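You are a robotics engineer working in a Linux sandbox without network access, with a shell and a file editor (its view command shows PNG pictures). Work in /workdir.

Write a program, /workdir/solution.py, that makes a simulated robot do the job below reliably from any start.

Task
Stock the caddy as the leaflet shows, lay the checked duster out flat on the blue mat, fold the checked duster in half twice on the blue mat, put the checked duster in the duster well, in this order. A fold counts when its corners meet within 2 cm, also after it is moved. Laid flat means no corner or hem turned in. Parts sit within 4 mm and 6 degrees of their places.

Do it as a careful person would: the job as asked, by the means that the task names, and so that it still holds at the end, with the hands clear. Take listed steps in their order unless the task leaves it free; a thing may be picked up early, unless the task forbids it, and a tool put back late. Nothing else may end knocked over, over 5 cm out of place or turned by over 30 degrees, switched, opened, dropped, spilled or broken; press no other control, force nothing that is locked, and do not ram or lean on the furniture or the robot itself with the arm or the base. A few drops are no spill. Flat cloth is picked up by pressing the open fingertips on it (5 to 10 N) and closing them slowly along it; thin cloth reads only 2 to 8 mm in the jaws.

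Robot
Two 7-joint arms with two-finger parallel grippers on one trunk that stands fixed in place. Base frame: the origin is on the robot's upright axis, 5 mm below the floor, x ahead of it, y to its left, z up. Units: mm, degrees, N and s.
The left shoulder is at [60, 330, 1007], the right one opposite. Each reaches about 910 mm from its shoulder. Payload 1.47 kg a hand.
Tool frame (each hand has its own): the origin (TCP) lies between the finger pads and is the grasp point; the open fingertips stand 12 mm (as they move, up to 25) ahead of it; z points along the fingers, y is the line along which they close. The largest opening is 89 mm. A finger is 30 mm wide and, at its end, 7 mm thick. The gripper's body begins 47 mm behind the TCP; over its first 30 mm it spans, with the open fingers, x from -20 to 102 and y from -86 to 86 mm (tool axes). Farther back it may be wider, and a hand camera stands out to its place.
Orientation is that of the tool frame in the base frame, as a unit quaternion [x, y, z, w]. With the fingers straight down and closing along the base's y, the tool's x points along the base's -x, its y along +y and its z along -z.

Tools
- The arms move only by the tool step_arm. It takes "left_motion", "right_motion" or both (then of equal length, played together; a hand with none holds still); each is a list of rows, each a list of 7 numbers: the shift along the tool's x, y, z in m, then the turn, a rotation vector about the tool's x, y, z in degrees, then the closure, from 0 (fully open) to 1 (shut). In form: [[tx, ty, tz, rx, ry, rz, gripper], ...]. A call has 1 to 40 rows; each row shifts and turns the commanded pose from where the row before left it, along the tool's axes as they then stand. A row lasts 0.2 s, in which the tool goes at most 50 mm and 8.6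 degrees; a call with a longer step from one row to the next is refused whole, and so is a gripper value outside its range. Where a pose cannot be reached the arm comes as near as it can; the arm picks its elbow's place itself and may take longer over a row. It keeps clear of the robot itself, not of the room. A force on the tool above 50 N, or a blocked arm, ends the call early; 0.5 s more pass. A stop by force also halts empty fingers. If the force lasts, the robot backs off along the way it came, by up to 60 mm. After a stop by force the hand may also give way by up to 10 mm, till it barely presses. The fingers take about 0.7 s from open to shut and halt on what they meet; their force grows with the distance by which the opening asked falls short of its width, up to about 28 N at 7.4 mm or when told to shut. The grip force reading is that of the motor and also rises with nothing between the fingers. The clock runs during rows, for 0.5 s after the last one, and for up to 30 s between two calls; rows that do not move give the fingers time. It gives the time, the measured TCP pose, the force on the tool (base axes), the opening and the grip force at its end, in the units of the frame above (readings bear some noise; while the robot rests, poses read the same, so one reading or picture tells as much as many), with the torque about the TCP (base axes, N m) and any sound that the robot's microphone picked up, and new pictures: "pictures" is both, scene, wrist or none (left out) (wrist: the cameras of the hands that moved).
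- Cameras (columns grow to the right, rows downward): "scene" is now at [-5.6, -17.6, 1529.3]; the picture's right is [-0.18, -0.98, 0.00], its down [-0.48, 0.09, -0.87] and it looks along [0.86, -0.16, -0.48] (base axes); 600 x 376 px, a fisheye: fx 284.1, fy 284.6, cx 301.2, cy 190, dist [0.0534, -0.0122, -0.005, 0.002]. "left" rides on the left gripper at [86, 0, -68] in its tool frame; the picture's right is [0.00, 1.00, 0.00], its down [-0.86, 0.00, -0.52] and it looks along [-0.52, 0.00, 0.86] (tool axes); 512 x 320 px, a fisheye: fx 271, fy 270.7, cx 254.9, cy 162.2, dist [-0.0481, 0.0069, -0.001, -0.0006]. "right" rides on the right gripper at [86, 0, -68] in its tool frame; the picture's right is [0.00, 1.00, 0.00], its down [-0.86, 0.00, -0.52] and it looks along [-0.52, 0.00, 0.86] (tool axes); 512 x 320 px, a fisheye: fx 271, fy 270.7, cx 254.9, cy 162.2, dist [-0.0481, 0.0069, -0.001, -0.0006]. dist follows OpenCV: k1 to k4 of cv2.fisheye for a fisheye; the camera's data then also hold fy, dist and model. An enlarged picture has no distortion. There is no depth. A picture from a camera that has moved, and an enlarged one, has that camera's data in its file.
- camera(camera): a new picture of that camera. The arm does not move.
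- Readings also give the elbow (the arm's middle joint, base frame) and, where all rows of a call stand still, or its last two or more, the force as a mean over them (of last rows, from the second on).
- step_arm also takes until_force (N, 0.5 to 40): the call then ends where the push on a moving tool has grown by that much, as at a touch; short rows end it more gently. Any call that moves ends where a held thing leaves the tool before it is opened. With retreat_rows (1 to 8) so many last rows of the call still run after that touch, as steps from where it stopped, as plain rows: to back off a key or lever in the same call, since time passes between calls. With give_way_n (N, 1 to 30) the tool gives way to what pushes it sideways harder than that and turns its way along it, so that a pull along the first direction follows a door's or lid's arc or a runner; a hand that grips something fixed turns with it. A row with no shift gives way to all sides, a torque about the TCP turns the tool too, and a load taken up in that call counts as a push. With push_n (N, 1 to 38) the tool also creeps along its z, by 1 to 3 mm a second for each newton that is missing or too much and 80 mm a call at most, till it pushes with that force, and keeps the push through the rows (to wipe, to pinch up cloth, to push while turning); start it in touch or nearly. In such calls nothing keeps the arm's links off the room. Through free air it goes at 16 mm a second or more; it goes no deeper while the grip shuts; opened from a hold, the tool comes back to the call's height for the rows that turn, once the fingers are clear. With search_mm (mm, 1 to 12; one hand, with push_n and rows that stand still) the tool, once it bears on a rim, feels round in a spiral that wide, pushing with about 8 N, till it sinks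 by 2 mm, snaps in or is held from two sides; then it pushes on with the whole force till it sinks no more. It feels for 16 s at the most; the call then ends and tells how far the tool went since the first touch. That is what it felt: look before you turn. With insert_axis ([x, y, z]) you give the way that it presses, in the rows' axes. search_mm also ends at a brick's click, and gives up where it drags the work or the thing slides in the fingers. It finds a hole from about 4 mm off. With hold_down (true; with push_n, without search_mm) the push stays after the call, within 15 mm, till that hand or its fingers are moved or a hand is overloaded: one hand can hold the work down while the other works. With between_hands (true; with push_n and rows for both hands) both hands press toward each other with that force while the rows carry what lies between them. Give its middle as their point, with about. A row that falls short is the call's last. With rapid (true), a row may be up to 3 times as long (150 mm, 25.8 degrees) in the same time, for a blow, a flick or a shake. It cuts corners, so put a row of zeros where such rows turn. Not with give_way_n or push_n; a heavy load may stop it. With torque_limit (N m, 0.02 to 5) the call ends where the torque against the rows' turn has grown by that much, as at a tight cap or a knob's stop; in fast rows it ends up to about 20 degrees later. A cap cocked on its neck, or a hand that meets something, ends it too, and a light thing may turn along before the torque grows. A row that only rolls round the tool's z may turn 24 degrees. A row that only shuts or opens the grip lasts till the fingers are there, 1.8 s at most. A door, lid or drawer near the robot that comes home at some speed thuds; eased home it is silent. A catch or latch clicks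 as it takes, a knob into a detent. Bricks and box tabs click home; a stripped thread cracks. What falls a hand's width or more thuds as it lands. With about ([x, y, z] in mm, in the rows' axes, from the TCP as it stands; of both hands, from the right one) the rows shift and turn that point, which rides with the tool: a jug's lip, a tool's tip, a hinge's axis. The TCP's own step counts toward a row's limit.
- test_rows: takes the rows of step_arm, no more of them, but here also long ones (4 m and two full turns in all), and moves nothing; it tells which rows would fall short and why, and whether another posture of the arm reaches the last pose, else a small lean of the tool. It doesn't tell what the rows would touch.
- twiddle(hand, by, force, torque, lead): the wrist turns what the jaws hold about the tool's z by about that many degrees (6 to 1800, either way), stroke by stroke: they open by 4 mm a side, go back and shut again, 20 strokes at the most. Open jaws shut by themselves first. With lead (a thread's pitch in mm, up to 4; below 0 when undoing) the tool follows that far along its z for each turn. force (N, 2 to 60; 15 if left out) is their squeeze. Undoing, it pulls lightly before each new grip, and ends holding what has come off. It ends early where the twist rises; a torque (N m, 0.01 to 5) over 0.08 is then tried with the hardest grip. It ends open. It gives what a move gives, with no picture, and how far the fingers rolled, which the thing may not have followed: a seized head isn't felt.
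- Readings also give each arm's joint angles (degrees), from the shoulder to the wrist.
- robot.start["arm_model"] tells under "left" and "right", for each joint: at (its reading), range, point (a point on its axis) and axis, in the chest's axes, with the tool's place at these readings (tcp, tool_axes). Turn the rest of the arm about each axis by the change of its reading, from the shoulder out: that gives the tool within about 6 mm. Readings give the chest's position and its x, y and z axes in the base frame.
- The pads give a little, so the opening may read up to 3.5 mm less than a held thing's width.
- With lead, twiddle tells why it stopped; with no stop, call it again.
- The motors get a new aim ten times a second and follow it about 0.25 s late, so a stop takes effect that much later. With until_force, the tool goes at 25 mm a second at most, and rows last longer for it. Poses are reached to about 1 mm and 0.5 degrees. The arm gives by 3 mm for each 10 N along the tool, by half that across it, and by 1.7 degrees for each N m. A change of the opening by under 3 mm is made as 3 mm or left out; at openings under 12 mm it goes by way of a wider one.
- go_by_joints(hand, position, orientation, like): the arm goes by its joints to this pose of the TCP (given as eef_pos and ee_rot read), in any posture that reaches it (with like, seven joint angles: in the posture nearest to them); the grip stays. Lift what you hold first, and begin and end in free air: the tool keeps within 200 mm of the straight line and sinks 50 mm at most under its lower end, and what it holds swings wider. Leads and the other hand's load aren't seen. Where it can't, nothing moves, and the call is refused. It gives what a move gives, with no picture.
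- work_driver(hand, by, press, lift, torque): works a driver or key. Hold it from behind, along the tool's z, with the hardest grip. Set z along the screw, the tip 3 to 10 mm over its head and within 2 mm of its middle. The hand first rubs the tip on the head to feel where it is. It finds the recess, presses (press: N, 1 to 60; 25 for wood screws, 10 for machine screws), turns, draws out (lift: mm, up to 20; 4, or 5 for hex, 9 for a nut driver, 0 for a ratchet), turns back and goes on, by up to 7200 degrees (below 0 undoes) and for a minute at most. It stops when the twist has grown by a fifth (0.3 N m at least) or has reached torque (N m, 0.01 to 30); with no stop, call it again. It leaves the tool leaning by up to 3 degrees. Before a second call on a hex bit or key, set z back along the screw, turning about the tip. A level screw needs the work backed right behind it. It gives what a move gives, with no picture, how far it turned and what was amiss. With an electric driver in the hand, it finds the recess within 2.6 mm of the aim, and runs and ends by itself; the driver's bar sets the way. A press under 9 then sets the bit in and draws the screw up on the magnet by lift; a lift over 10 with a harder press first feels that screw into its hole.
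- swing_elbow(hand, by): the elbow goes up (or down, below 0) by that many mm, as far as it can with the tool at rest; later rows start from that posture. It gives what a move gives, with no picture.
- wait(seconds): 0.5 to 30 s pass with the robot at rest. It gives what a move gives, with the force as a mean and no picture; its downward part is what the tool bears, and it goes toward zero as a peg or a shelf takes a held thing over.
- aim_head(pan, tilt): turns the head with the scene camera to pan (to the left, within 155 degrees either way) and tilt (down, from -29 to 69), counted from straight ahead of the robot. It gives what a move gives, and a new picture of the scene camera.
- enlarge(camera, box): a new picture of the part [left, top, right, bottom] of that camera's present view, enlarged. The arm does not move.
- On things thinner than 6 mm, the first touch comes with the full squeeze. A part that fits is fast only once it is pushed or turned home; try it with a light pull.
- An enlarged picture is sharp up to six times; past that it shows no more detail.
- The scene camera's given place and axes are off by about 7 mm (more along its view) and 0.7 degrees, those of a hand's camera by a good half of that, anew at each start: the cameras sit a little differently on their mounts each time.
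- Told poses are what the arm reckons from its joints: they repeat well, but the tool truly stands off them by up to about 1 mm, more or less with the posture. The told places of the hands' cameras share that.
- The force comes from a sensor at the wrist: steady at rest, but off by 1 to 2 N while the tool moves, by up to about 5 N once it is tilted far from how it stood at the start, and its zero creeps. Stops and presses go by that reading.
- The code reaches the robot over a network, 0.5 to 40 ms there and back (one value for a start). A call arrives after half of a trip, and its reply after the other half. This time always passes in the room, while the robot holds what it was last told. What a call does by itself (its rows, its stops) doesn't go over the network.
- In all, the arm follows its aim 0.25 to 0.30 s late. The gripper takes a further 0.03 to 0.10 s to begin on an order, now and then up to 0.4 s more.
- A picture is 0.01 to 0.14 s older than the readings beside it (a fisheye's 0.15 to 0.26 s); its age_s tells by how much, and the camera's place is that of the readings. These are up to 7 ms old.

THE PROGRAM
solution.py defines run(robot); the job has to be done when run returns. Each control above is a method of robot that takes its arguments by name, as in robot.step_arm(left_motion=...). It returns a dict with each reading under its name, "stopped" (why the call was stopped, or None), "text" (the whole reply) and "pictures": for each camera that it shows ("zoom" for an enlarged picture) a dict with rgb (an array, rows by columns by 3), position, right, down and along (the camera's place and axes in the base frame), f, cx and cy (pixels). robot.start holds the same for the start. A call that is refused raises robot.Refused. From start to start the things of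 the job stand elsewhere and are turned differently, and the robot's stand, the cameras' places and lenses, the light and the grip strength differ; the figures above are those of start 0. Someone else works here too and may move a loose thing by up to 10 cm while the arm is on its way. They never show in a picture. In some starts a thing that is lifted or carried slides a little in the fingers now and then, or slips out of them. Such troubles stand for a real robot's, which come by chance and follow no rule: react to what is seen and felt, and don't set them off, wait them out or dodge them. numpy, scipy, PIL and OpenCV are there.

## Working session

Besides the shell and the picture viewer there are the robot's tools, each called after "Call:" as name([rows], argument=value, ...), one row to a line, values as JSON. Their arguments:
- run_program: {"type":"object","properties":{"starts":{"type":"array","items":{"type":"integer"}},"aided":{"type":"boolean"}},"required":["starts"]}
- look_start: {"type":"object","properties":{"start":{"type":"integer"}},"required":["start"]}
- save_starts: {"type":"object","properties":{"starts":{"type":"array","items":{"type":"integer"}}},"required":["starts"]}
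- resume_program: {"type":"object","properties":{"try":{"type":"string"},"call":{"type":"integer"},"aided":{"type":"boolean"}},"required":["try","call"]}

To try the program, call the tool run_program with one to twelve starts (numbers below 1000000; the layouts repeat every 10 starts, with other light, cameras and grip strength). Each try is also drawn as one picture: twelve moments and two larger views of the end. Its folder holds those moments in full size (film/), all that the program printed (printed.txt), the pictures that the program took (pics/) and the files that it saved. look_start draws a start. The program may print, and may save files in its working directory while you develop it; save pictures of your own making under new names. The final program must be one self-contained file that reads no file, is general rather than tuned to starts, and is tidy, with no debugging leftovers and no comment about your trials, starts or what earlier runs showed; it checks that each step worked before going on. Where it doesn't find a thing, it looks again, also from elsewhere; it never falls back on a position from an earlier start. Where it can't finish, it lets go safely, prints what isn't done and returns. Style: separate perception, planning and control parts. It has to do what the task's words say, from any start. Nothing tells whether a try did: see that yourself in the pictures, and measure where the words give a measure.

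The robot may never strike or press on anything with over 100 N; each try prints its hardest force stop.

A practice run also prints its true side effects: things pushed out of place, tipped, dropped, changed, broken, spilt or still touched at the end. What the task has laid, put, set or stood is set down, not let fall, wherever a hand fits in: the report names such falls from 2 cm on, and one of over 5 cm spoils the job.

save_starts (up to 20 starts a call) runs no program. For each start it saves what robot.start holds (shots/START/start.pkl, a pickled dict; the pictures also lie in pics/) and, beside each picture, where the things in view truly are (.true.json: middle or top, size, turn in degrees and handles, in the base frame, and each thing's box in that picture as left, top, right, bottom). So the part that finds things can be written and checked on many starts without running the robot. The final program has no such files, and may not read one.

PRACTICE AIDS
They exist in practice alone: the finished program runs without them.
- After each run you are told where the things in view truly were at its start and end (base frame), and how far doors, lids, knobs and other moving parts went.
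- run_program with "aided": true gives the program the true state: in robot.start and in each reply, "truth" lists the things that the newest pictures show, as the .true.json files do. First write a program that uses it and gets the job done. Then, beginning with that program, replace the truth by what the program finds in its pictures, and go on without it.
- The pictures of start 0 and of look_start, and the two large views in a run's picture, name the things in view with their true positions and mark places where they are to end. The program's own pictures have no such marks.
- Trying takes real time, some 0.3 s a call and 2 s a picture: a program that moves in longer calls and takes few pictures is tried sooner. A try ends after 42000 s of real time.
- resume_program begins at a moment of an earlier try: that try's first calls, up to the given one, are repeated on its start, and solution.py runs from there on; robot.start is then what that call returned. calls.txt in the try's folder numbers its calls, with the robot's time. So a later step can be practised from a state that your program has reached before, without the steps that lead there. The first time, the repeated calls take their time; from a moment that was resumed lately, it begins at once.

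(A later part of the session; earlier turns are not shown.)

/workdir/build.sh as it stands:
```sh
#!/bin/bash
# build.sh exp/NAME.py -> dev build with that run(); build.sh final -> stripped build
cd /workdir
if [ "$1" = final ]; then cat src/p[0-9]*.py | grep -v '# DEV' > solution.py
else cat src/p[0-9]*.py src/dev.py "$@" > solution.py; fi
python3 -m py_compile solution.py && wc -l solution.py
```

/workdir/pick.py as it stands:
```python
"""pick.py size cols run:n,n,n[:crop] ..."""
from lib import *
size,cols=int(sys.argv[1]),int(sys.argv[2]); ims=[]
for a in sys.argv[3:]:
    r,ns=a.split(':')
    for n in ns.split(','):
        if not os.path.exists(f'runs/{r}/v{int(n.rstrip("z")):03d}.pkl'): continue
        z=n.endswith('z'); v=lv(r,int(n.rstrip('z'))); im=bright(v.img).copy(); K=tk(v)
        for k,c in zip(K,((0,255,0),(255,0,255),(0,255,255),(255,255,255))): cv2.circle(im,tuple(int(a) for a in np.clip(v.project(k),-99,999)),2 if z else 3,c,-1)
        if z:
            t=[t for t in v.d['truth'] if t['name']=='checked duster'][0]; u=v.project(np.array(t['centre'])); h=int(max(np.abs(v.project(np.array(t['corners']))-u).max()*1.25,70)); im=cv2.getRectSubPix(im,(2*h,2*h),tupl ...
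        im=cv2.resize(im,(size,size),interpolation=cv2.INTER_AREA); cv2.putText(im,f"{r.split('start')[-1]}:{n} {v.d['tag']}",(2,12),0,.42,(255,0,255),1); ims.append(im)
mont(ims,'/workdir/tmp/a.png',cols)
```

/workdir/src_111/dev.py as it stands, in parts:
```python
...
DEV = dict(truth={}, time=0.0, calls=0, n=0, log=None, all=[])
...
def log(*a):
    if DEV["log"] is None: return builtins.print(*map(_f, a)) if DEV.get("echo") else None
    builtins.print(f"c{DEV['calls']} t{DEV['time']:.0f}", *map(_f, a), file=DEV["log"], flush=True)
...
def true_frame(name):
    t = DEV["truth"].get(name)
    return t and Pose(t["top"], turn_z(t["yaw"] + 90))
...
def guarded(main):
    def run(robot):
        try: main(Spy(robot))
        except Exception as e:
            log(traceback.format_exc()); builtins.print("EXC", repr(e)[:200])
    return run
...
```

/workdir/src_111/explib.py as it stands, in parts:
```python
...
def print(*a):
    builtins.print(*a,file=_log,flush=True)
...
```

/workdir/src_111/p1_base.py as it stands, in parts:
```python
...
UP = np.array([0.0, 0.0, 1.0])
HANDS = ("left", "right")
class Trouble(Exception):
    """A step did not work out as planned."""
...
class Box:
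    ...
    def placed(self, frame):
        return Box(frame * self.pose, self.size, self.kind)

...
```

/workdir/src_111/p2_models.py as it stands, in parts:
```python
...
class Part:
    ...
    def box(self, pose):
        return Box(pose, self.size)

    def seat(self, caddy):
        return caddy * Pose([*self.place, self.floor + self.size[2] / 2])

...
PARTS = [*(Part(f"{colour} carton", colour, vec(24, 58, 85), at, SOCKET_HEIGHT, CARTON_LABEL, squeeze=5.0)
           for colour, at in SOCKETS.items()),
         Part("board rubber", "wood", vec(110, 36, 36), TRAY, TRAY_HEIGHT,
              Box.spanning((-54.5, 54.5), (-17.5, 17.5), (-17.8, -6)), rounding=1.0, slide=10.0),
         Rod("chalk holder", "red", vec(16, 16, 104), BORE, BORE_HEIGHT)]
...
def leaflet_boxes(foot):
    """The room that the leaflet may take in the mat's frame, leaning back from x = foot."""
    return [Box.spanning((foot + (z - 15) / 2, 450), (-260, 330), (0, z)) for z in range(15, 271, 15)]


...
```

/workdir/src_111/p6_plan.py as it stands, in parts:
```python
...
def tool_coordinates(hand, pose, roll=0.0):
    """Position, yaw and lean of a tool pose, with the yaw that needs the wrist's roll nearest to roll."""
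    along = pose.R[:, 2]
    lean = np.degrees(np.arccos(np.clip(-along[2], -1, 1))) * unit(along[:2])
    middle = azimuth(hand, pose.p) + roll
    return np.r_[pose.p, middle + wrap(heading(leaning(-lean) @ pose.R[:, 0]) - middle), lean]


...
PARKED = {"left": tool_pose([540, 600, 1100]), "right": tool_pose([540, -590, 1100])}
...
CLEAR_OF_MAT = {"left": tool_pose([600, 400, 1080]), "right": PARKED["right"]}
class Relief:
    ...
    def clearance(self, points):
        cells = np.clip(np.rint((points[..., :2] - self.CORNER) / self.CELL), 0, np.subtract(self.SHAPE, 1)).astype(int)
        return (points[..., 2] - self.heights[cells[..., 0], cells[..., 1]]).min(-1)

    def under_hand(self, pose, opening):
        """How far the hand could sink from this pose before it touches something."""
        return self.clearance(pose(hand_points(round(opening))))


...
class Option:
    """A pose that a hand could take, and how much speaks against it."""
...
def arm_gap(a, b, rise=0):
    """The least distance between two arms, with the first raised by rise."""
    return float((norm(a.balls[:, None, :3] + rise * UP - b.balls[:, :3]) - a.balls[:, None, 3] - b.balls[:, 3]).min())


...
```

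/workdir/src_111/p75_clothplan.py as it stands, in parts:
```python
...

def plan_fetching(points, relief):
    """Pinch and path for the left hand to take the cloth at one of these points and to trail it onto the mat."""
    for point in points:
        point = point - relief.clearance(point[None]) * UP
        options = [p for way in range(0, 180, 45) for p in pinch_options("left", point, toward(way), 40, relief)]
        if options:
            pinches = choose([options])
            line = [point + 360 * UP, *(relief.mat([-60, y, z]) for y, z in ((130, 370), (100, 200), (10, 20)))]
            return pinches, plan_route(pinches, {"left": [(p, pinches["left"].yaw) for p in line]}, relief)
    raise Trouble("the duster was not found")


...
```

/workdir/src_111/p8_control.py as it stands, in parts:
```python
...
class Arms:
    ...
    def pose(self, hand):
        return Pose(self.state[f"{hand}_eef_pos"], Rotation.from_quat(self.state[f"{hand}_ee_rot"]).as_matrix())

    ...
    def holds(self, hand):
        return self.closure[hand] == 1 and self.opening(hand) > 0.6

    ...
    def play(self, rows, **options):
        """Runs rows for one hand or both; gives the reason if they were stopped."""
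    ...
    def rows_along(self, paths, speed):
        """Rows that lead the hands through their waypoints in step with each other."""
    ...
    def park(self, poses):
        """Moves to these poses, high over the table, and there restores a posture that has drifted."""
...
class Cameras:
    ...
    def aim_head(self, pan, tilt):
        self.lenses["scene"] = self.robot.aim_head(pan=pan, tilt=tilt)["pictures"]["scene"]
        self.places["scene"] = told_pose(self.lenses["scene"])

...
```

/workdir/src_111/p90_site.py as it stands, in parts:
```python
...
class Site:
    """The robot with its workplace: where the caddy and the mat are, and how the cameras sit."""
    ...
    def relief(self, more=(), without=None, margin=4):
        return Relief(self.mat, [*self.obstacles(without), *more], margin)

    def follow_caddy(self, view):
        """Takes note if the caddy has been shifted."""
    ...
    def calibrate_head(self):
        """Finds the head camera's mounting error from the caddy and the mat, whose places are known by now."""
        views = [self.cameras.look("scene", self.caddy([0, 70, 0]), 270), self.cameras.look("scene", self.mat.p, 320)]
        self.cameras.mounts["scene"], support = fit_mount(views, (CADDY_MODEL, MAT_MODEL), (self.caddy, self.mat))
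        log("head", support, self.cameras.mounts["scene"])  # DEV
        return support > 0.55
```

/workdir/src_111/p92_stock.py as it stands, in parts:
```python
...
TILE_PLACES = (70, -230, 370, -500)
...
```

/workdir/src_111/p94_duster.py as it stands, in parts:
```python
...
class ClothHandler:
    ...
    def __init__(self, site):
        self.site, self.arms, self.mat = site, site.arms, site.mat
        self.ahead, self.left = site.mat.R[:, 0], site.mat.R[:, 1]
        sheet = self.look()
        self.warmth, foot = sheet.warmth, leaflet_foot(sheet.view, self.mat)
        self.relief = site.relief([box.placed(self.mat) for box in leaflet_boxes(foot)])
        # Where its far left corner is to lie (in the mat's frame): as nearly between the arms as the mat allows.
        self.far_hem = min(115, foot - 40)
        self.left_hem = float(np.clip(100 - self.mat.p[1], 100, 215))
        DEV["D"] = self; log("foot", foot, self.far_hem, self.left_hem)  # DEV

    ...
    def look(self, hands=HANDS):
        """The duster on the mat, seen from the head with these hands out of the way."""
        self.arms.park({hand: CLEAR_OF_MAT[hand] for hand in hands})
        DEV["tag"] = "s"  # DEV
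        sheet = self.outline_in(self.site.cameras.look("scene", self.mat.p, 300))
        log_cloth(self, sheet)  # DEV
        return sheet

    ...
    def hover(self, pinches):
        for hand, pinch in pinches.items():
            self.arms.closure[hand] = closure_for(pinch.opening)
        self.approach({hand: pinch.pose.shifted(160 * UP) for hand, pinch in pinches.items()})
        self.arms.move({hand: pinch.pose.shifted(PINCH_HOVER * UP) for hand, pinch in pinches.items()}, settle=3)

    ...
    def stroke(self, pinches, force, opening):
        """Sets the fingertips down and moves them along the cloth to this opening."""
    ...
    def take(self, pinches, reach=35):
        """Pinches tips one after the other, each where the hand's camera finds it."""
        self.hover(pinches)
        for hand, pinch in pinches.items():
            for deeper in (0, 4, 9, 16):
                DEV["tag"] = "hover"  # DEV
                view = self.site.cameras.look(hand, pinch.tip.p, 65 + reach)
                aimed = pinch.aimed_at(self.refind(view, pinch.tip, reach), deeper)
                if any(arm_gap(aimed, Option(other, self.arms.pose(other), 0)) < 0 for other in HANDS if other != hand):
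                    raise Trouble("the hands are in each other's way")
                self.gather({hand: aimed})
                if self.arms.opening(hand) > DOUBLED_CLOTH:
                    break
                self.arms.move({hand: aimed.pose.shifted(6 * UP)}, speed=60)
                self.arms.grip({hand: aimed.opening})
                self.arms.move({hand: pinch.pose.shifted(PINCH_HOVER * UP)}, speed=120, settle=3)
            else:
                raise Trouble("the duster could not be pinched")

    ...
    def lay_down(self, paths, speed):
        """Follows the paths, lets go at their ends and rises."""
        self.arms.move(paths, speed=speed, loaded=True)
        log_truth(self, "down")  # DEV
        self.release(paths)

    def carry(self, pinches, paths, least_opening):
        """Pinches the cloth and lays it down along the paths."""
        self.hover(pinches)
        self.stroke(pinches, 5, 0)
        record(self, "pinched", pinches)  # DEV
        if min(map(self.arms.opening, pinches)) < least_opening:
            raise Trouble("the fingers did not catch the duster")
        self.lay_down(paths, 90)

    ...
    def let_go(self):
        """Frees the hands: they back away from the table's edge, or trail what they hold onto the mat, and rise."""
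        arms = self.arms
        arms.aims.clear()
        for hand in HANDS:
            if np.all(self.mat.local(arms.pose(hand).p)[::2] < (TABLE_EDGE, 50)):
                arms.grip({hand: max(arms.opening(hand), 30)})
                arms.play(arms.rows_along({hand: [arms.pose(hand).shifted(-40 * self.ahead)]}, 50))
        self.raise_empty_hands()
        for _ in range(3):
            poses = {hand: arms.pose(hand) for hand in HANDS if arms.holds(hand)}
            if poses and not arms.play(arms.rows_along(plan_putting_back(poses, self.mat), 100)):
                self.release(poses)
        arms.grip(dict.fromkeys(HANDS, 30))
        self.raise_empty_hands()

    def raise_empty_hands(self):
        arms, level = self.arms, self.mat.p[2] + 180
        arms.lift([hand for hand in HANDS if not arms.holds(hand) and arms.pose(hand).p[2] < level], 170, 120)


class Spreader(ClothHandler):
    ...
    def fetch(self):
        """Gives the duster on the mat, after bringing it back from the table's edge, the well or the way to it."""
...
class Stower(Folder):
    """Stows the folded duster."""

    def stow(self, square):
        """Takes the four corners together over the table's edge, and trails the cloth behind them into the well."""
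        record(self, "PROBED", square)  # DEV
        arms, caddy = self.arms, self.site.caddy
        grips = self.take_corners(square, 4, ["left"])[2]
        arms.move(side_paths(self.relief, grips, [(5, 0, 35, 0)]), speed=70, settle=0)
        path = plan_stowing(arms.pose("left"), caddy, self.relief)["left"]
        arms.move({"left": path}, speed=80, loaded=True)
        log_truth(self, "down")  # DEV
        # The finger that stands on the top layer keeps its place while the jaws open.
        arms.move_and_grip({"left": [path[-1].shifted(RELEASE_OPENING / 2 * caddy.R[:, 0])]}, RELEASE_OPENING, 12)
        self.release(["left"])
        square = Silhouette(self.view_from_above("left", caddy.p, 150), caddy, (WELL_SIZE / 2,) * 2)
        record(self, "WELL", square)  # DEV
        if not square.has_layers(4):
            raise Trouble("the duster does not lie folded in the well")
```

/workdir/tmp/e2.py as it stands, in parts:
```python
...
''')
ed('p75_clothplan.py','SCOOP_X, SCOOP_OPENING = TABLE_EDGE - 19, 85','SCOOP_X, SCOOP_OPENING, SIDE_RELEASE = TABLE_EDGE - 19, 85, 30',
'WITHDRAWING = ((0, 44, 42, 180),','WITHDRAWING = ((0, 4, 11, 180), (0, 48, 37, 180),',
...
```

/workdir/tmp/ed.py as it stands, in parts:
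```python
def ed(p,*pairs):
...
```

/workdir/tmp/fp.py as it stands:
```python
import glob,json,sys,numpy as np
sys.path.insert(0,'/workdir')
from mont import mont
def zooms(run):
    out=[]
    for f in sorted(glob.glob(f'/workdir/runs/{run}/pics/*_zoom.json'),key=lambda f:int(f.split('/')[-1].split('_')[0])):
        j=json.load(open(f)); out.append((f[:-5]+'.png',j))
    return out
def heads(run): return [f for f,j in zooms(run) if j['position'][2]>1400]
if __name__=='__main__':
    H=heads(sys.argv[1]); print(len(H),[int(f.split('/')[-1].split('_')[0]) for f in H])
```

View /workdir/tmp/a.png

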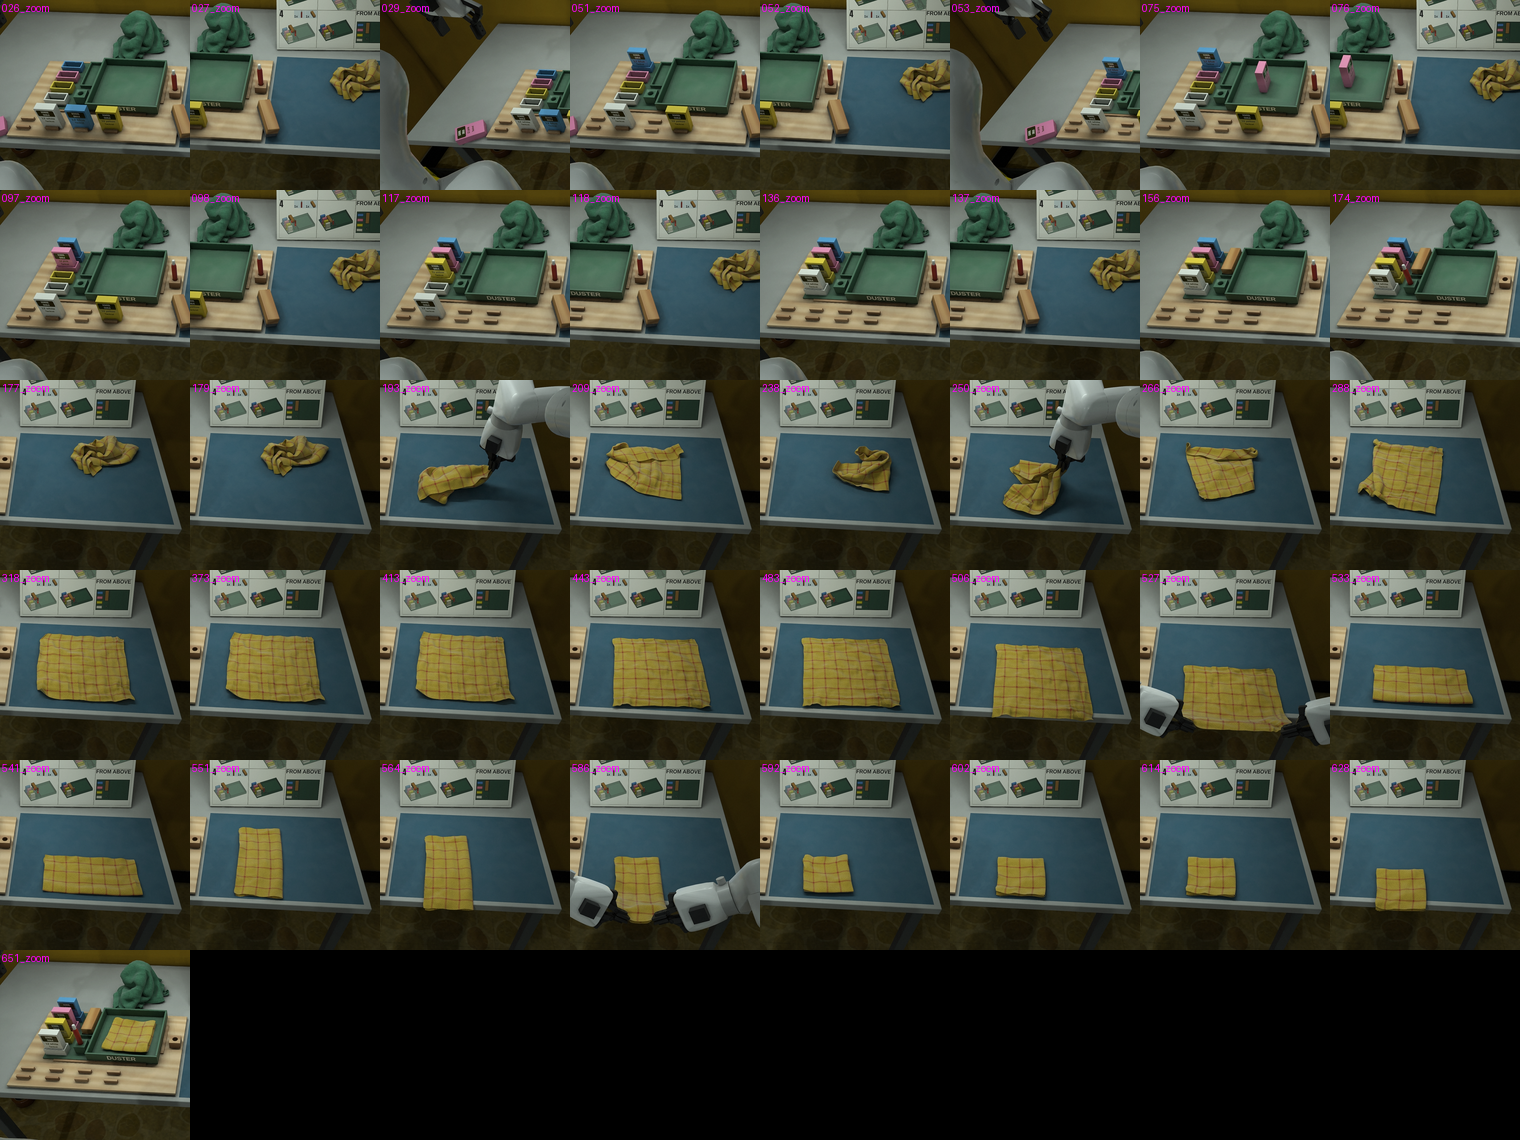

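```bash
cd /workdir; awk '{if ($1>=368 && $1<=425) printf "%s:%.1f%s ", $1, $2-t, substr($4,1,1); t=$2}' runs/111_start183/calls.txt | sed 's/\([0-9]\)s /\1 /g'; echo; python3 - <<'E'
exec(open('tmp/fp.py').read().split("if __name__")[0])
Z=zooms('111_start183'); C=[int(l.split()[0]) for l in open('runs/111_start183/calls.txt') if 'enlarge' in l]
print(len(Z),len(C),[(int(f.split('/')[-1].split('_')[0]),c) for (f,j),c in zip(Z,C) if j['position'][2]>1400][28:60])
E
sed -n 1,230p src/p5_cloth.py; grep -n "CADDY =\|BOARD =" -A9 src/p2_models.py
```

```text
368:2.8 369:2.4 370:1.5 371:3.4 372:1.6 373:1.8 374:1.5 375:4.8 376:1.1 377:1.5 378:4.0 379:0.0e 380:2.4 381:1.2 382:3.6 383:0.0e 384:2.1 385:0.0e 386:4.0 387:1.6 388:1.7 389:2.8 390:23.6 391:1.0 392:8.7 393:4.0 394:1.0 395:1.3 396:1.6 397:3.8 398:0.0e 399:4.2 400:1.6 401:0.0e 402:1.9 403:1.3 404:4.0 405:1.5 406:6.0 407:4.0 408:1.2 409:0.0e 410:6.1 411:1.0 412:1.3 413:1.4 414:1.0 415:2.8 416:1.4g 417:0.0e 418:3.0 419:1.5 420:0.1e 421:1.8 422:1.7 423:4.0 424:1.0 425:4.6 
320 320 [(276, 235), (302, 259), (357, 311), (396, 348), (433, 383), (435, 385), (449, 398), (460, 409), (469, 417), (480, 428), (496, 443), (526, 472), (556, 501), (592, 536), (614, 557), (625, 568), (642, 584), (664, 605), (684, 625), (706, 646), (726, 666), (794, 732), (840, 777), (870, 806), (890, 826), (958, 892), (979, 913), (988, 922), (1024, 957), (1035, 968), (1052, 984), (1073, 1005)]


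# ======================================================================================
# Perception: the duster
# ======================================================================================

@dataclass
class Tip:
    """A pointed place of the duster's outline, and the direction into the cloth.

    bluntness is how much is missing of a square point, and lopsidedness how far the cloth behind it lies to its
    left. trueness is how well the checks there suit a corner.
    """
    p: np.ndarray
    inward: np.ndarray
    bluntness: float = 0.0
    lopsidedness: float = 0.0
    trueness: float = 1.0

    @property
    def apex(self):
        """Where the very corner is to be expected, which a curled tip does not show."""
        aside, outward = 0.7 * self.lopsidedness, np.clip(self.bluntness / 5, 0, 2.5)
        return self.p + aside * np.cross(UP, self.inward) - outward * self.inward


class Silhouette:
    """The duster as a view shows it on a level plane, drawn with one pixel per mm.

    It is looked for within half (x, y) of the frame's origin, where nothing else has so much warmth of colour.
    What has less than least_light of its brightness is the floor. Of several patches the largest counts, or else
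    the one that is nearest to near.
    """

    def __init__(self, view, frame, half, least_warmth=0.25, least_light=0.0, near=None):
        self.view, self.frame, self.half = view, frame, np.asarray(half, float)
        self.rgb = view.plan(view.rgb, frame.shifted(2 * UP), self.half, 1.0)
        red, green, blue = cv2.split(cv2.GaussianBlur(self.rgb, (0, 0), 0.9))
        warmth = (red - blue - 3) / (red + blue + 1)
        warm = (warmth > least_warmth) & (red > 0.8 * green)
        warm &= red >= least_light * np.percentile(red[warm], 95) if warm.any() else False
        warm = cv2.morphologyEx(warm.astype(np.uint8), cv2.MORPH_OPEN, np.ones((3, 3), np.uint8))
        warm = cv2.morphologyEx(warm, cv2.MORPH_CLOSE, cv2.getStructuringElement(cv2.MORPH_ELLIPSE, (9, 9)))
        contours = cv2.findContours(warm, cv2.RETR_EXTERNAL, cv2.CHAIN_APPROX_NONE)[0]
        contour = max((c for c in contours if cv2.contourArea(c) > 80), key=lambda c: self.merit(c, near),
                      default=np.zeros((1, 1, 2), np.int32))
        self.share = cv2.contourArea(contour) / DUSTER_SIZE ** 2
        self.mask = cv2.drawContours(np.zeros_like(warm), [contour], -1, 1, -1)
        self.warmth = float(np.median(warmth[self.mask > 0]))
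        self.outline = self.points_at(even_loop(contour[:, 0].astype(float)))
        self.middle = self.outline.mean(0)
        self.weave = weave_directions(green / (red + 1), self.mask)
        self.checks = red_lines(green / (red + 1), self.mask)

    def merit(self, contour, near):
        if near is None:
            return cv2.contourArea(contour)
        return cv2.pointPolygonTest(contour, self.pixels_at(near).tolist(), True)

    def points_at(self, pixels):
        return self.frame(np.insert(pixels[..., ::-1] - self.half, 2, 0, axis=-1))

    def pixels_at(self, points):
        return (self.frame.local(points)[..., :2] + self.half)[..., ::-1]

    def tip_at(self, index):
        ahead, behind = (self.outline[(index + s * np.arange(20, 45)) % len(self.outline)].mean(0) for s in (1, -1))
        point = self.outline[index]
        return Tip(point, unit(np.cross(UP, unit(ahead - point) - unit(behind - point))),
                   trueness=self.corner_likeness(point, heading(ahead - point), heading(behind - point)))

    def corner_likeness(self, point, first, second):
        """How well the red lines match those of a corner whose hems leave point with about these headings."""
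        grid = np.array(list(itertools.product(np.arange(5, 76, 2.5), repeat=2)))
        weights = np.exp(-norm(grid / 78) ** 2)
        weights /= weights.sum()

        def standardised(values):
            values = values - (values @ weights)[..., None]
            return values / np.sqrt(values ** 2 @ weights + 1e-4)[..., None]

        ideal = standardised(np.exp(-(wrap(grid - CHECK_MARGIN, CHECK_PITCH) / 5.6) ** 2).max(1))
        grids = grid + np.array(list(itertools.product(range(-8, 9, 4), repeat=2)))[:, None]
        hems = [[toward(first + a), toward(second + b)] for a, b in itertools.product((-10, 0, 10), repeat=2)]
        seen = sample(self.checks, self.pixels_at(point + grids @ np.array(hems)[:, None]))
        return float((standardised(seen) * ideal @ weights).max())

    def tips(self, arm=22):
        """The places where the outline turns outward by more than 30 degrees."""
        ahead, behind = (unit(np.roll(self.outline, -k, 0) - self.outline) for k in (arm, -arm))
        bend = np.degrees(np.arctan2(np.cross(-behind, ahead)[:, 2], np.sum(-behind * ahead, -1)))
        peaks = np.flatnonzero((bend > 30) & (bend == ndimage.maximum_filter1d(bend, 2 * arm, mode="wrap")))
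        return [self.tip_at(index) for index in peaks]

    def extreme(self, way):
        return self.tip_at((self.outline @ way).argmax())

    def inner_points(self):
        """Points well within the outline, the innermost first."""
        depths = cv2.distanceTransform(self.mask, cv2.DIST_L2, 3)[::12, ::12]
        return self.points_at(12.0 * np.argwhere(depths > 12)[np.argsort(-depths[depths > 12]), ::-1])

    def refind(self, tip, reach):
        """The tip as this view shows it: the outline's outermost point near there, or None."""
        offset = self.outline - tip.p
        outward = -offset @ tip.inward - 0.3 * np.abs(offset @ np.cross(UP, tip.inward))
        best = np.where(norm(offset) < reach + 5, outward, -np.inf).argmax()
        if norm(offset[best]) >= reach:
            return None
        depths, asides = np.arange(5, 50, 2.0), np.arange(-90, 91)
        across = self.outline[best] + depths[:, None, None] * tip.inward + np.outer(asides, np.cross(UP, tip.inward))
        cloth = sample(self.mask.astype(np.float32), self.pixels_at(across))
        widths = cloth.sum(1) + 1e-6
        return Tip(self.outline[best], tip.inward, float(np.median((widths / 2 - depths)[depths >= 25])),
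                   float(np.mean((cloth @ asides / widths)[depths < 20])))

    def corners(self):
        """The corners of the four-sided figure that fits the outline: near right, far right, far left, near left."""
        points = self.frame.local(self.outline)[:, :2].astype(np.float32)
        quad = cv2.boxPoints(cv2.minAreaRect(points))
        quad = quad[::-1] if cv2.contourArea(quad, oriented=True) < 0 else quad
        for _ in range(3):
            lines = [fit_side(points, a, b) for a, b in zip(quad, np.roll(quad, -1, 0))]
            crossings = np.cross(np.roll(lines, 1, 0), lines)
            if np.abs(crossings[:, 2]).min() > 0.5:
                quad = crossings[:, :2] / crossings[:, 2:]
        quad = self.frame(np.insert(np.roll(quad, -quad.sum(1).argmin(), 0), 2, 0, axis=1))
        inward = unit(unit(np.roll(quad, 1, 0) - quad) + unit(np.roll(quad, -1, 0) - quad))
        return list(map(Tip, quad, inward))

    def quad(self):
        return np.array([corner.p for corner in self.corners])

    def sides(self):
        """The lengths of the right, far, left and near side."""
        return norm(np.roll(self.quad(), -1, 0) - self.quad())

    def skew(self):
        """How far the near and the far side are turned against the frame."""
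        return heading([-1, -1, 1, 1] @ self.quad()) - 90 - self.frame.yaw

    def gaps(self, points):
        """How far points lie from the outline."""
        return norm(np.asarray(points)[:, None] - self.outline[::2]).min(1)

    def raggedness(self):
        """The greatest distance from the sides of the four-sided figure to the outline."""
        quad = self.quad()
        return float(self.gaps(np.linspace(quad, np.roll(quad, -1, 0), 30)[3:-3].reshape(-1, 3)).max())

    def lies_open(self):
        """A hem that is turned in shortens two sides, or leaves a bay in the outline."""
        return self.share > 0.95 and self.sides().min() > DUSTER_SIZE - 12 and self.raggedness() < 12

    def has_layers(self, layers):
        """Whether the outline is that of the duster, neatly laid in so many layers."""
        return 0.9 < self.share * layers < 1.24 and self.raggedness() < 28

    def hem_likeness(self, a, b):
        """How well the stretch between two tips passes for a whole hem: from corner to corner along the checks."""
        length, line = norm(b.p - a.p), np.linspace(a.p, b.p, 60)
        inward = unit(np.cross(UP, b.p - a.p))
        inward *= np.sign(inward @ (self.middle - a.p))
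        weave = sample(self.weave, self.pixels_at(line[:, None] + np.arange(8, 50, 2)[:, None] * inward)).reshape(-1, 2)
        aligned = weave.sum(0) @ toward(4 * (heading(b.p - a.p) - self.frame.yaw))[:2] / (norm(weave).sum() + 1e-9)
        depths = (self.outline - a.p) @ inward
        jutting = np.ptp(self.outline[depths < 60] @ unit(b.p - a.p)) - length - depths.min()
        return (2 * (a.trueness + b.trueness) + 1.2 * aligned - jutting / 70
                + min(length, DUSTER_SIZE) / 150 - max(length - DUSTER_SIZE - 15, 0) / 16)


def even_loop(pixels):
    """A closed contour, smoothed and spaced by one pixel; it runs anticlockwise as seen from above."""
    smooth = ndimage.gaussian_filter1d(pixels, 1.5, axis=0, mode="wrap")
    if cv2.contourArea(smooth.astype(np.float32), oriented=True) > 0:
        smooth = smooth[::-1]
    closed = np.vstack([smooth, smooth[:1]])
    along = np.r_[0, np.cumsum(norm(np.diff(closed, axis=0)))]
    return np.stack([np.interp(np.arange(max(along[-1], 1)), along, values) for values in closed.T], -1)


def fit_side(points, a, b):
    """The line (in homogeneous form) through the points along the middle of the stretch from a to b."""
    way = unit(b - a)
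    along, across = (points - a) @ way / max(norm(b - a), 1), (points - a) @ [-way[1], way[0]]
    near = points[(np.abs(along - 0.5) < 0.36) & (np.abs(across) < 45)]
    dx, dy, x, y = cv2.fitLine(near, cv2.DIST_HUBER, 0, 0.01, 0.01).ravel() if len(near) > 10 else (*way, *a)
    return vec(-dy, dx, x * dy - y * dx)


def weave_directions(greenness, mask):
    """For each pixel a vector at four times the heading of the red lines there, as long as they are strong."""
    along_x, along_y = (ndimage.gaussian_filter(greenness, 1.5, order=order) for order in ((1, 0), (0, 1)))
    slope = along_x + 1j * along_y
    fourfold = slope ** 4 / (np.abs(slope) ** 2 + 1e-12) * cv2.erode(mask, np.ones((11, 11), np.uint8))
    return np.dstack([fourfold.real, fourfold.imag]).astype(np.float32)


def red_lines(greenness, mask):
    """For each pixel of the cloth how red it is, from 0 on the yellow ground to 1 on the lines."""
    inside = cv2.erode(mask, np.ones((5, 5), np.uint8)) > 0
    red, yellow = np.percentile(greenness[inside] if inside.any() else greenness, [4, 60])
    redness = np.clip((yellow - greenness) / (yellow - red + 1e-6), 0, 1) * inside
    return cv2.GaussianBlur(redness.astype(np.float32), (0, 0), 2.5)


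def cloth_pattern(view, frame, half):
    """The duster's shape and checks round the origin of frame, whatever the light."""
    rgb = view.plan(view.rgb, frame.shifted(2 * UP), (half, half), 1.0)
    red, green, blue = cv2.split(cv2.GaussianBlur(rgb, (0, 0), 1.2))
    return np.dstack([np.clip((red - blue) / (red + blue + 1), 0, 0.4), 2 * np.clip(1 - green / (red + 1), 0, 0.4)])


def follow_corner(corner, before, after, shift, reach=30):
    """Where a corner has got to between two views, having moved by about shift."""
    frame = Pose(corner.p + 14 * corner.inward)
    likeness = cv2.matchTemplate(cloth_pattern(after, frame.shifted(shift), 26 + reach),
                                 cloth_pattern(before, frame, 26), cv2.TM_CCOEFF_NORMED)
    log("follow", likeness.max())  # DEV
    if likeness.max() < 0.85:
        raise Trouble("a corner of the duster was lost from sight")
    return corner.apex + shift + [*np.subtract(np.unravel_index(likeness.argmax(), likeness.shape), reach), 0]


def leaflet_foot(view, mat):
    """How far back (x in its frame) the mat is free of the leaflet."""
    white = view.plan(view.likeness("white"), mat, MAT_SIZE / 2 - [0, 6], 1.0) > 0.5
    covered = ndimage.binary_opening(white, np.ones((5, 15))).any(1)
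    return min([x for x in np.flatnonzero(covered) - MAT_SIZE[0] / 2 if x > 120], default=MAT_SIZE[0] / 2)
21:CADDY = [Box.spanning((-111, 111), (-111, 253), (BOARD_LEVEL, 0), "green"),
22-         *walls(BORE, (17.5, 17.5), 9, BORE_HEIGHT, "green"),
23-         *walls((0, 0), (WELL_SIZE, WELL_SIZE), 5, WELL_HEIGHT, "green"),
24-         *walls(TRAY, (113.5, 39.5), 3.5, TRAY_HEIGHT, "green"),
25-         *(wall for colour, at in SOCKETS.items() for wall in walls(at, (26.2, 60.2), 3.6, SOCKET_HEIGHT, colour))]
26-CADDY_RIMS = [Rim((0, 0, WELL_HEIGHT), (222, 222), "green"), Rim((*BORE, BORE_HEIGHT), (35.5, 35.5), "bright"),
27-              *(Rim((*at, SOCKET_HEIGHT), size, "bright", sign) for at in SOCKETS.values()
28-                for size, sign in (((33.4, 67.4), 1), ((26.2, 60.2), -1)))]
29-# The mat's frame lies in its middle; it lies square with the table's front edge.
30-MAT_SIZE, TABLE_EDGE = vec(380, 480), -205
--
38:BOARD = [Box.spanning((-218, 122), (-179, 321), (TABLE_LEVEL, BOARD_LEVEL)),
39-         *(wall.placed(Pose(BOARD_LEVEL * UP)) for wall in walls(STAND, (18, 18), 9, 24, "")),
40-         *(Box(Pose([x, y, -1]), vec(7, 34, 8)) for x in (-189, -156) for y in (15, 103, 191, 279))]
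41-
42-
43-@dataclass(eq=False)
44-class Part:
45-    """A box-shaped part. Its frame lies in its middle with z up; mark is its dark label or felt.
46-
47-    Where the fingers have no room beside its seat, it slides down the last bit inside the seat's walls.
```

```bash
cd /workdir; grep -n "follow_caddy" -B8 -A6 src/p92_stock.py; grep -n "self.carry\|\.carry(" src/*.py; grep -n "WELL_HEIGHT\|TABLE_LEVEL" src/p2_models.py | head -3
```

```text
39-            self.tiles[y] = self.cameras.look("scene", self.site.caddy([-60, y, 20]), 280)
40-        return self.tiles[y]
41-
42-    def take_stock(self):
43-        """Looks from the head where the caddy and all parts are now."""
44-        site = self.site
45-        self.arms.park(PARKED)
46-        self.tiles.clear()
47:        site.follow_caddy(self.tile(TILE_PLACES[0]))
48-        for part in PARTS:
49-            self.look_for(part, ((self.tile(y), propped) for propped in (False, True) for y in TILE_PLACES))
50-        log("STOCK", DEV["n"], off_truth(site.caddy, "duster well"), " ".join(f"{p.colour}:{DEV['scores'][p]:.2f}{'S' * (p not in self.missing())}/{part_error(p, site.parts.get(p))}" for p in PARTS))  # DEV
51-
52-    def look_for(self, part, searches):
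53-        """Goes through the searches until one shows the part for sure, and notes its likeliest pose."""
src/p92_stock.py:97:        self.carry(part, transfer, relief)
src/p94_duster.py:208:            self.carry(*plan_fetching(sheet.inner_points(), self.relief), 0.5)
19:WELL_SIZE, WELL_HEIGHT, SOCKET_HEIGHT, TRAY_HEIGHT, BORE_HEIGHT = 212, 29.6, 23.3, 12, 30
20:BOARD_LEVEL, TABLE_LEVEL = -5, -16
23:         *walls((0, 0), (WELL_SIZE, WELL_SIZE), 5, WELL_HEIGHT, "green"),
```

```bash
cd /workdir; grep -n "^TILE_PLACES\|TILE_PLACES =" src/*.py; cat > tmp/e1.py <<'E'
exec(open('/workdir/tmp/ed.py').read())
ed('p75_clothplan.py',
('def plan_fetching(points, relief):','        options = [p for way in range(0, 180, 45)'),
'''def plan_fetching(points, relief):
    """Pinch and path for the left hand to take the cloth at one of these points and to trail it onto the mat.

    The ground has to be level there, so that the fingers catch nothing that lies under the cloth.
    """
    for point in points:
        if relief.unevenness(point, 32) > 2:
            continue
        point = point - relief.clearance(point[None]) * UP
''')
ed('p6_plan.py',
'''    def under_hand(self, pose, opening):''',
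'''    def unevenness(self, point, reach):
        """How much the heights differ within reach of a point."""
        offsets = [(x, y, 0) for x, y in itertools.product(np.linspace(-reach, reach, 9), repeat=2)]
        return np.ptp(self.clearance((point + offsets)[:, None]))

    def under_hand(self, pose, opening):''')
ed('p94_duster.py',
'''        self.relief = site.relief([box.placed(self.mat) for box in leaflet_boxes(foot)])
''','''        self.leaflet = [box.placed(self.mat) for box in leaflet_boxes(foot)]
        self.relief = site.relief(self.leaflet)
''',
'''        self.raise_empty_hands()
        for _ in range(3):
''','''        self.raise_empty_hands()
        for hand, other in itertools.permutations(HANDS):
            if arms.holds(other) and not arms.holds(hand):
                arms.play(arms.rows_along({hand: [CLEAR_OF_MAT[hand]]}, 120))
        for _ in range(3):
''',
('    def carry(self, pinches, paths, least_opening):','        self.lay_down(paths, 90)'),
'''    def carry(self, pinches, paths):
        """Pinches the cloth and lays it down along the paths."""
        self.hover(pinches)
        self.stroke(pinches, 5, 0)
        if not all(map(self.arms.holds, pinches)):
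            raise Trouble("the fingers did not catch the duster")
''',
'''    def stow(self, square):
''','''    def find_caddy(self):
        """Looks where the caddy stands by now."""
        self.arms.park(PARKED)
        self.site.follow_caddy(self.site.cameras.look("scene", self.site.caddy([-60, TILE_PLACES[0], 20]), 280))
        self.relief = self.site.relief(self.leaflet)

    def stow(self, square):
''',
'''        arms, caddy = self.arms, self.site.caddy
''','''        self.find_caddy()
        arms, caddy = self.arms, self.site.caddy
''')
E
python3 tmp/e1.py; cat mksite.py; cat exp/none.py; ls runs/111_start179/*.pkl 2>&1 | head -2
```

```text
src/p92_stock.py:9:TILE_PLACES = (70, -230, 370, -500)
import sys,glob,pickle,numpy as np
S={}
for run in [r for a in sys.argv[1:] for r in sorted(glob.glob('/workdir/runs/'+a))]:
    m={};w={}
    for f in sorted(glob.glob(f'{run}/v*.pkl')):
        d=pickle.load(open(f,'rb')); w[d['name']]=np.array(d['white']).tolist(); m={k:np.array(v).tolist() for k,v in d['mounts'].items()}
        key=tuple(d['mat'][0].tolist()) if 'mat' in d else None
    S[key]=([a.tolist() for a in d['caddy']],[a.tolist() for a in d['mat']],m,w,run[-11:])
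open('/workdir/tmp/site.py','w').write(f'''def resume_site(robot):
    site = DEV["site"] = Site(robot); site.cameras.aim_head(8, 48); S = {S}
    c, m, mo, w, name = S[min(S, key=lambda k: norm(true_frame("blue mat").p + [0, 0, 2] - k))]; log("site", name)
    site.caddy, site.mat = Pose(*c), Pose(*m)
    site.cameras.mounts = {{k: np.array(v) for k, v in mo.items()}}; site.cameras.whites = {{k: np.array(v) for k, v in w.items()}}
    return site
''')


ls: cannot access 'runs/111_start179/*.pkl': No such file or directory
```

```bash
cd /workdir; sed -i 's/self.relief), 0.5)$/self.relief))/' src/p94_duster.py; grep -n "self.carry" src/p94_duster.py; cat > exp/g5.py <<'E'
def main(robot):
    log(robot.start["text"][:400])
    site = DEV["site"] = Site(robot); site.cameras.aim_head(8, 48)
    site.caddy, site.mat = true_frame("duster well"), true_frame("blue mat")
    site.parts = {p: p.seat(site.caddy) for p in PARTS}
    D = Stower.__new__(Stower); D.site, D.arms, D.mat, D.ahead, D.left = site, site.arms, site.mat, site.mat.R[:, 0], site.mat.R[:, 1]
    log([tool_coordinates(h, D.arms.pose(h)) for h in HANDS], [D.arms.holds(h) for h in HANDS], site.mat)
    site.cameras.look("scene", site.mat.p, 400)
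    D.let_go()
    site.cameras.look("scene", site.mat.p, 400); log("DONE")
run = guarded(main)
E
./build.sh exp/g5.py
```

```text
211:            self.carry(*plan_fetching(sheet.inner_points(), self.relief))
2864 solution.py
```

Call:
resume_program(try="111_start179", call=193, aided=true)

```text
start 179: the program ran to its end; ended at 423 s after 12 calls; force stops 1, the hardest at 74 N; side effects: none; picture: runs/112_start179/film.png
truly, at the start (base frame, mm): chalk carton middle [485.0, 726.0, 747.0], turned 35.0 degrees; chalk carton middle [528.0, 544.0, 789.0], turned -86.0 degrees; chalk carton middle [535.0, 456.0, 789.0], turned -86.0 degrees; chalk carton middle [541.0, 368.0, 789.0], turned -86.0 degrees; board rubber middle [581.0, 165.0, 762.0], turned 116.0 degrees; chalk holder middle [707.0, 210.0, 798.0], turned -86.0 degrees; checked duster middle [790.0, -103.0, 752.0], its own corners [[773.0, -45.0, 736.0], [697.0, -81.0, 742.0], [850.0, -187.0, 736.0], [838.0, -42.0, 736.0]], 30% lying open; blue mat top [714.0, -64.0, 735.0], turned -86.0 degrees; duster well top [715.0, 366.0, 751.0], turned -86.0 degrees; caddy kit board middle [662.0, 434.0, 753.0], turned -86.0 degrees; blackboard caddy middle [710.0, 437.0, 764.0], turned -86.0 degrees
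truly, at the end (base frame, mm): chalk carton middle [620.0, 574.0, 794.0], turned -86.0 degrees; board rubber middle [751.0, 506.0, 769.0], turned 94.0 degrees; checked duster middle [741.0, -145.0, 752.0], its own corners [[729.0, -37.0, 780.0], [684.0, -184.0, 736.0], [795.0, -100.0, 767.0], [670.0, -233.0, 744.0]], 31% lying open; blue mat top [714.0, -64.0, 735.0], turned -86.0 degrees; blackboard set leaflet middle [1040.0, 0.0, 868.0], turned -83.0 degrees
```

```bash
cd /workdir; d=$(ls -d runs/112*); cat $d/log.txt | cut -c1-300; python3 pick.py 400 2 $(basename $d):1,2
```

```text
c0 t403 time: 403.0
left_eef_pos: [761.8, -125.6, 847.8]
left_ee_rot: [0.859, -0.385, 0.333, 0.045]
left_ft_force: [-3.5, 3.6, -0.4]
left_ft_torque: [-0.56, -0.44, -0.05]
left_opening: 2.1
left_grip_force: 27.9
left_joint angles: [26.6, 64.0, 11.3, 55.6, -20.4, 22.4, -4.1]
left_elbow: [310.9, 193.1, 1088.9]
right_eef_pos: [841.0, -149.6, 901.5]
right_ee_rot: [0.802, 0.427, 0.332, -0.253]
right_ft_force: [
c3 t404 [[ 761.8 -125.6  847.8  -48.3   33.4  -20.7] [ 841.  -149.6  901.5   56.1   20.6   44.8]] [True False] <[714. -64. 735.] yaw 4.0 z [0.0, 0.0, 1.0]>
c5 t406    STOPPED: stopped in row 8 (right hand): the arm was blocked (hand on the other arm); the commanded pose is now the measured one [[ 3.9 -2.3 -5.3]]
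c12 t422 DONE
```

```bash
cd /workdir; python3 - <<'E'
exec(open('/workdir/tmp/ed.py').read())
ed('p94_duster.py',
'''                if any(arm_gap(aimed, Option(other, self.arms.pose(other), 0)) < 0 for other in HANDS if other != hand):
''','''                if any(arm_gap(aimed, Option(side, self.arms.pose(side), 0)) < -8 for side in HANDS if side != hand):
''')
E
./build.sh exp/g5.py
```

```text
2864 solution.py
```

Call:
resume_program(try="111_start179", call=191, aided=true)

```text
start 179: the program ran to its end; ended at 416 s after 12 calls; force stops 0; side effects: none; picture: runs/113_start179/film.png
truly, at the start (base frame, mm): chalk carton middle [485.0, 726.0, 747.0], turned 35.0 degrees; chalk carton middle [528.0, 544.0, 789.0], turned -86.0 degrees; chalk carton middle [535.0, 456.0, 789.0], turned -86.0 degrees; chalk carton middle [541.0, 368.0, 789.0], turned -86.0 degrees; board rubber middle [581.0, 165.0, 762.0], turned 116.0 degrees; chalk holder middle [707.0, 210.0, 798.0], turned -86.0 degrees; checked duster middle [790.0, -103.0, 752.0], its own corners [[773.0, -45.0, 736.0], [697.0, -81.0, 742.0], [850.0, -187.0, 736.0], [838.0, -42.0, 736.0]], 30% lying open; blue mat top [714.0, -64.0, 735.0], turned -86.0 degrees; duster well top [715.0, 366.0, 751.0], turned -86.0 degrees; caddy kit board middle [662.0, 434.0, 753.0], turned -86.0 degrees; blackboard caddy middle [710.0, 437.0, 764.0], turned -86.0 degrees
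truly, at the end (base frame, mm): chalk carton middle [724.0, 583.0, 794.0], turned -86.0 degrees; chalk carton middle [620.0, 574.0, 794.0], turned -86.0 degrees; chalk carton middle [776.0, 586.0, 794.0], turned -86.0 degrees; chalk carton middle [672.0, 578.0, 794.0], turned -86.0 degrees; board rubber middle [751.0, 506.0, 769.0], turned 94.0 degrees; chalk holder middle [638.0, 499.0, 805.0], turned -54.0 degrees; checked duster middle [733.0, -107.0, 747.0], its own corners [[650.0, -5.0, 780.0], [812.0, -165.0, 739.0], [777.0, -99.0, 773.0], [754.0, -191.0, 749.0]], 30% lying open; blue mat top [714.0, -64.0, 735.0], turned -86.0 degrees; blackboard set leaflet middle [1040.0, 0.0, 868.0], turned -83.0 degrees
```

```bash
cd /workdir; d=$(ls -d runs/113*); grep "^c[1-9]" $d/log.txt | cut -c1-300; cat > exp/g6.py <<'E'
def main(robot):
    site = DEV["site"] = Site(robot); site.cameras.aim_head(8, 48)
    site.caddy, site.mat = true_frame("duster well"), true_frame("blue mat")
    site.parts = {p: p.seat(site.caddy) for p in PARTS}
    site.arms.park(PARKED); site.calibrate_head()
    D = Stower(site); log("warmth", D.warmth)
    s = D.fetch(); log(s.share); D.find_caddy(); log("DONE")
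run = guarded(main)
E
./build.sh exp/g6.py
```

```text
c3 t395 [[ 631.4 -117.   769.8  -44.2    3.2   -2.5] [ 836.7 -130.5  830.8   60.    26.2   45. ]] [True False] <[714. -64. 735.] yaw 4.0 z [0.0, 0.0, 1.0]>
c12 t416 DONE
2861 solution.py
```

Call:
resume_program(try="111_start183", call=384, aided=true)

```text
start 183: the program ran to its end; ended at 860 s after 29 calls; force stops 0; side effects: none; picture: runs/114_start183/film.png
truly, at the start (base frame, mm): chalk carton middle [529.0, 475.0, 798.0], turned -88.0 degrees; chalk carton middle [532.0, 387.0, 798.0], turned -88.0 degrees; chalk carton middle [534.0, 299.0, 798.0], turned -88.0 degrees; chalk carton middle [537.0, 211.0, 798.0], turned -88.0 degrees; board rubber middle [542.0, 24.0, 774.0], turned 115.0 degrees; chalk holder middle [695.0, 46.0, 808.0], turned -88.0 degrees; checked duster middle [754.0, -223.0, 763.0], its own corners [[735.0, -167.0, 745.0], [668.0, -229.0, 761.0], [812.0, -297.0, 745.0], [815.0, -184.0, 745.0]], 24% lying open; blue mat top [691.0, -228.0, 745.0], turned -88.0 degrees; duster well top [711.0, 202.0, 761.0], turned -88.0 degrees; caddy kit board middle [660.0, 271.0, 762.0], turned -88.0 degrees; blackboard caddy middle [708.0, 273.0, 773.0], turned -88.0 degrees
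truly, at the end (base frame, mm): chalk carton middle [729.0, 417.0, 803.0], turned -88.0 degrees; chalk carton middle [625.0, 414.0, 803.0], turned -88.0 degrees; chalk carton middle [781.0, 418.0, 803.0], turned -88.0 degrees; chalk carton middle [676.0, 414.0, 803.0], turned -88.0 degrees; board rubber middle [752.0, 340.0, 779.0], turned 91.0 degrees; chalk holder middle [639.0, 337.0, 815.0], turned -58.0 degrees; checked duster middle [617.0, -189.0, 765.0], its own corners [[561.0, -104.0, 745.0], [660.0, -165.0, 748.0], [739.0, -160.0, 756.0], [640.0, -155.0, 750.0]], 30% lying open; blue mat top [691.0, -228.0, 745.0], turned -88.0 degrees; duster well top [711.0, 202.0, 761.0], turned -88.0 degrees
```

```bash
cd /workdir; d=$(ls -d runs/114*); cat $d/log.txt | cut -c1-300; python3 pick.py 260 5 $(basename $d):5,6,7,8,9
```

```text
c6 t813 head 0.60 [  1.8   0.  -10.6  -0.1  -0.4  -0.2]
c8 t816 LOOK 3 share 0.07 [187  64 187  64] rag 56 | [[19,310,40],[27,530,16],[97,358,26],[-42,186,7]] open 0.51 top 83
c8 t816 foot 190.00 115 215.00
c8 t816 warmth 0.57
c10 t817 LOOK 4 share 0.07 [186  64 186  64] rag 56 | [[19,310,40],[27,530,16],[97,358,26],[-42,186,7]] open 0.51 top 83
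c17 t834    STOPPED: stopped in row 15 (left hand): the held thing left the tool; the commanded pose is now the measured one [[ 0.2 -0.2  1.1]]
c18 t835 firmed [[2.30 27.50]]
c19 t836 gather 5 [[left [ 19. 363.] [0. 0. 0.] 40 2.00]] [[ 0.2 -0.2  1.1]]
c22 t849    down 6 [[-126,128,0],[-29,64,2],[48,65,12],[-48,74,7]] open 0.29 top 59
c27 t858 LOOK 7 share 0.31 [149  94 271 191] rag 20 | [[-126,128,0],[-29,64,3],[50,66,11],[-48,75,5]] open 0.3 top 61
c27 t858 0.31
c29 t860 caddy [-0.3  0.   0. ] -0.20 0.93
c29 t860 DONE
```

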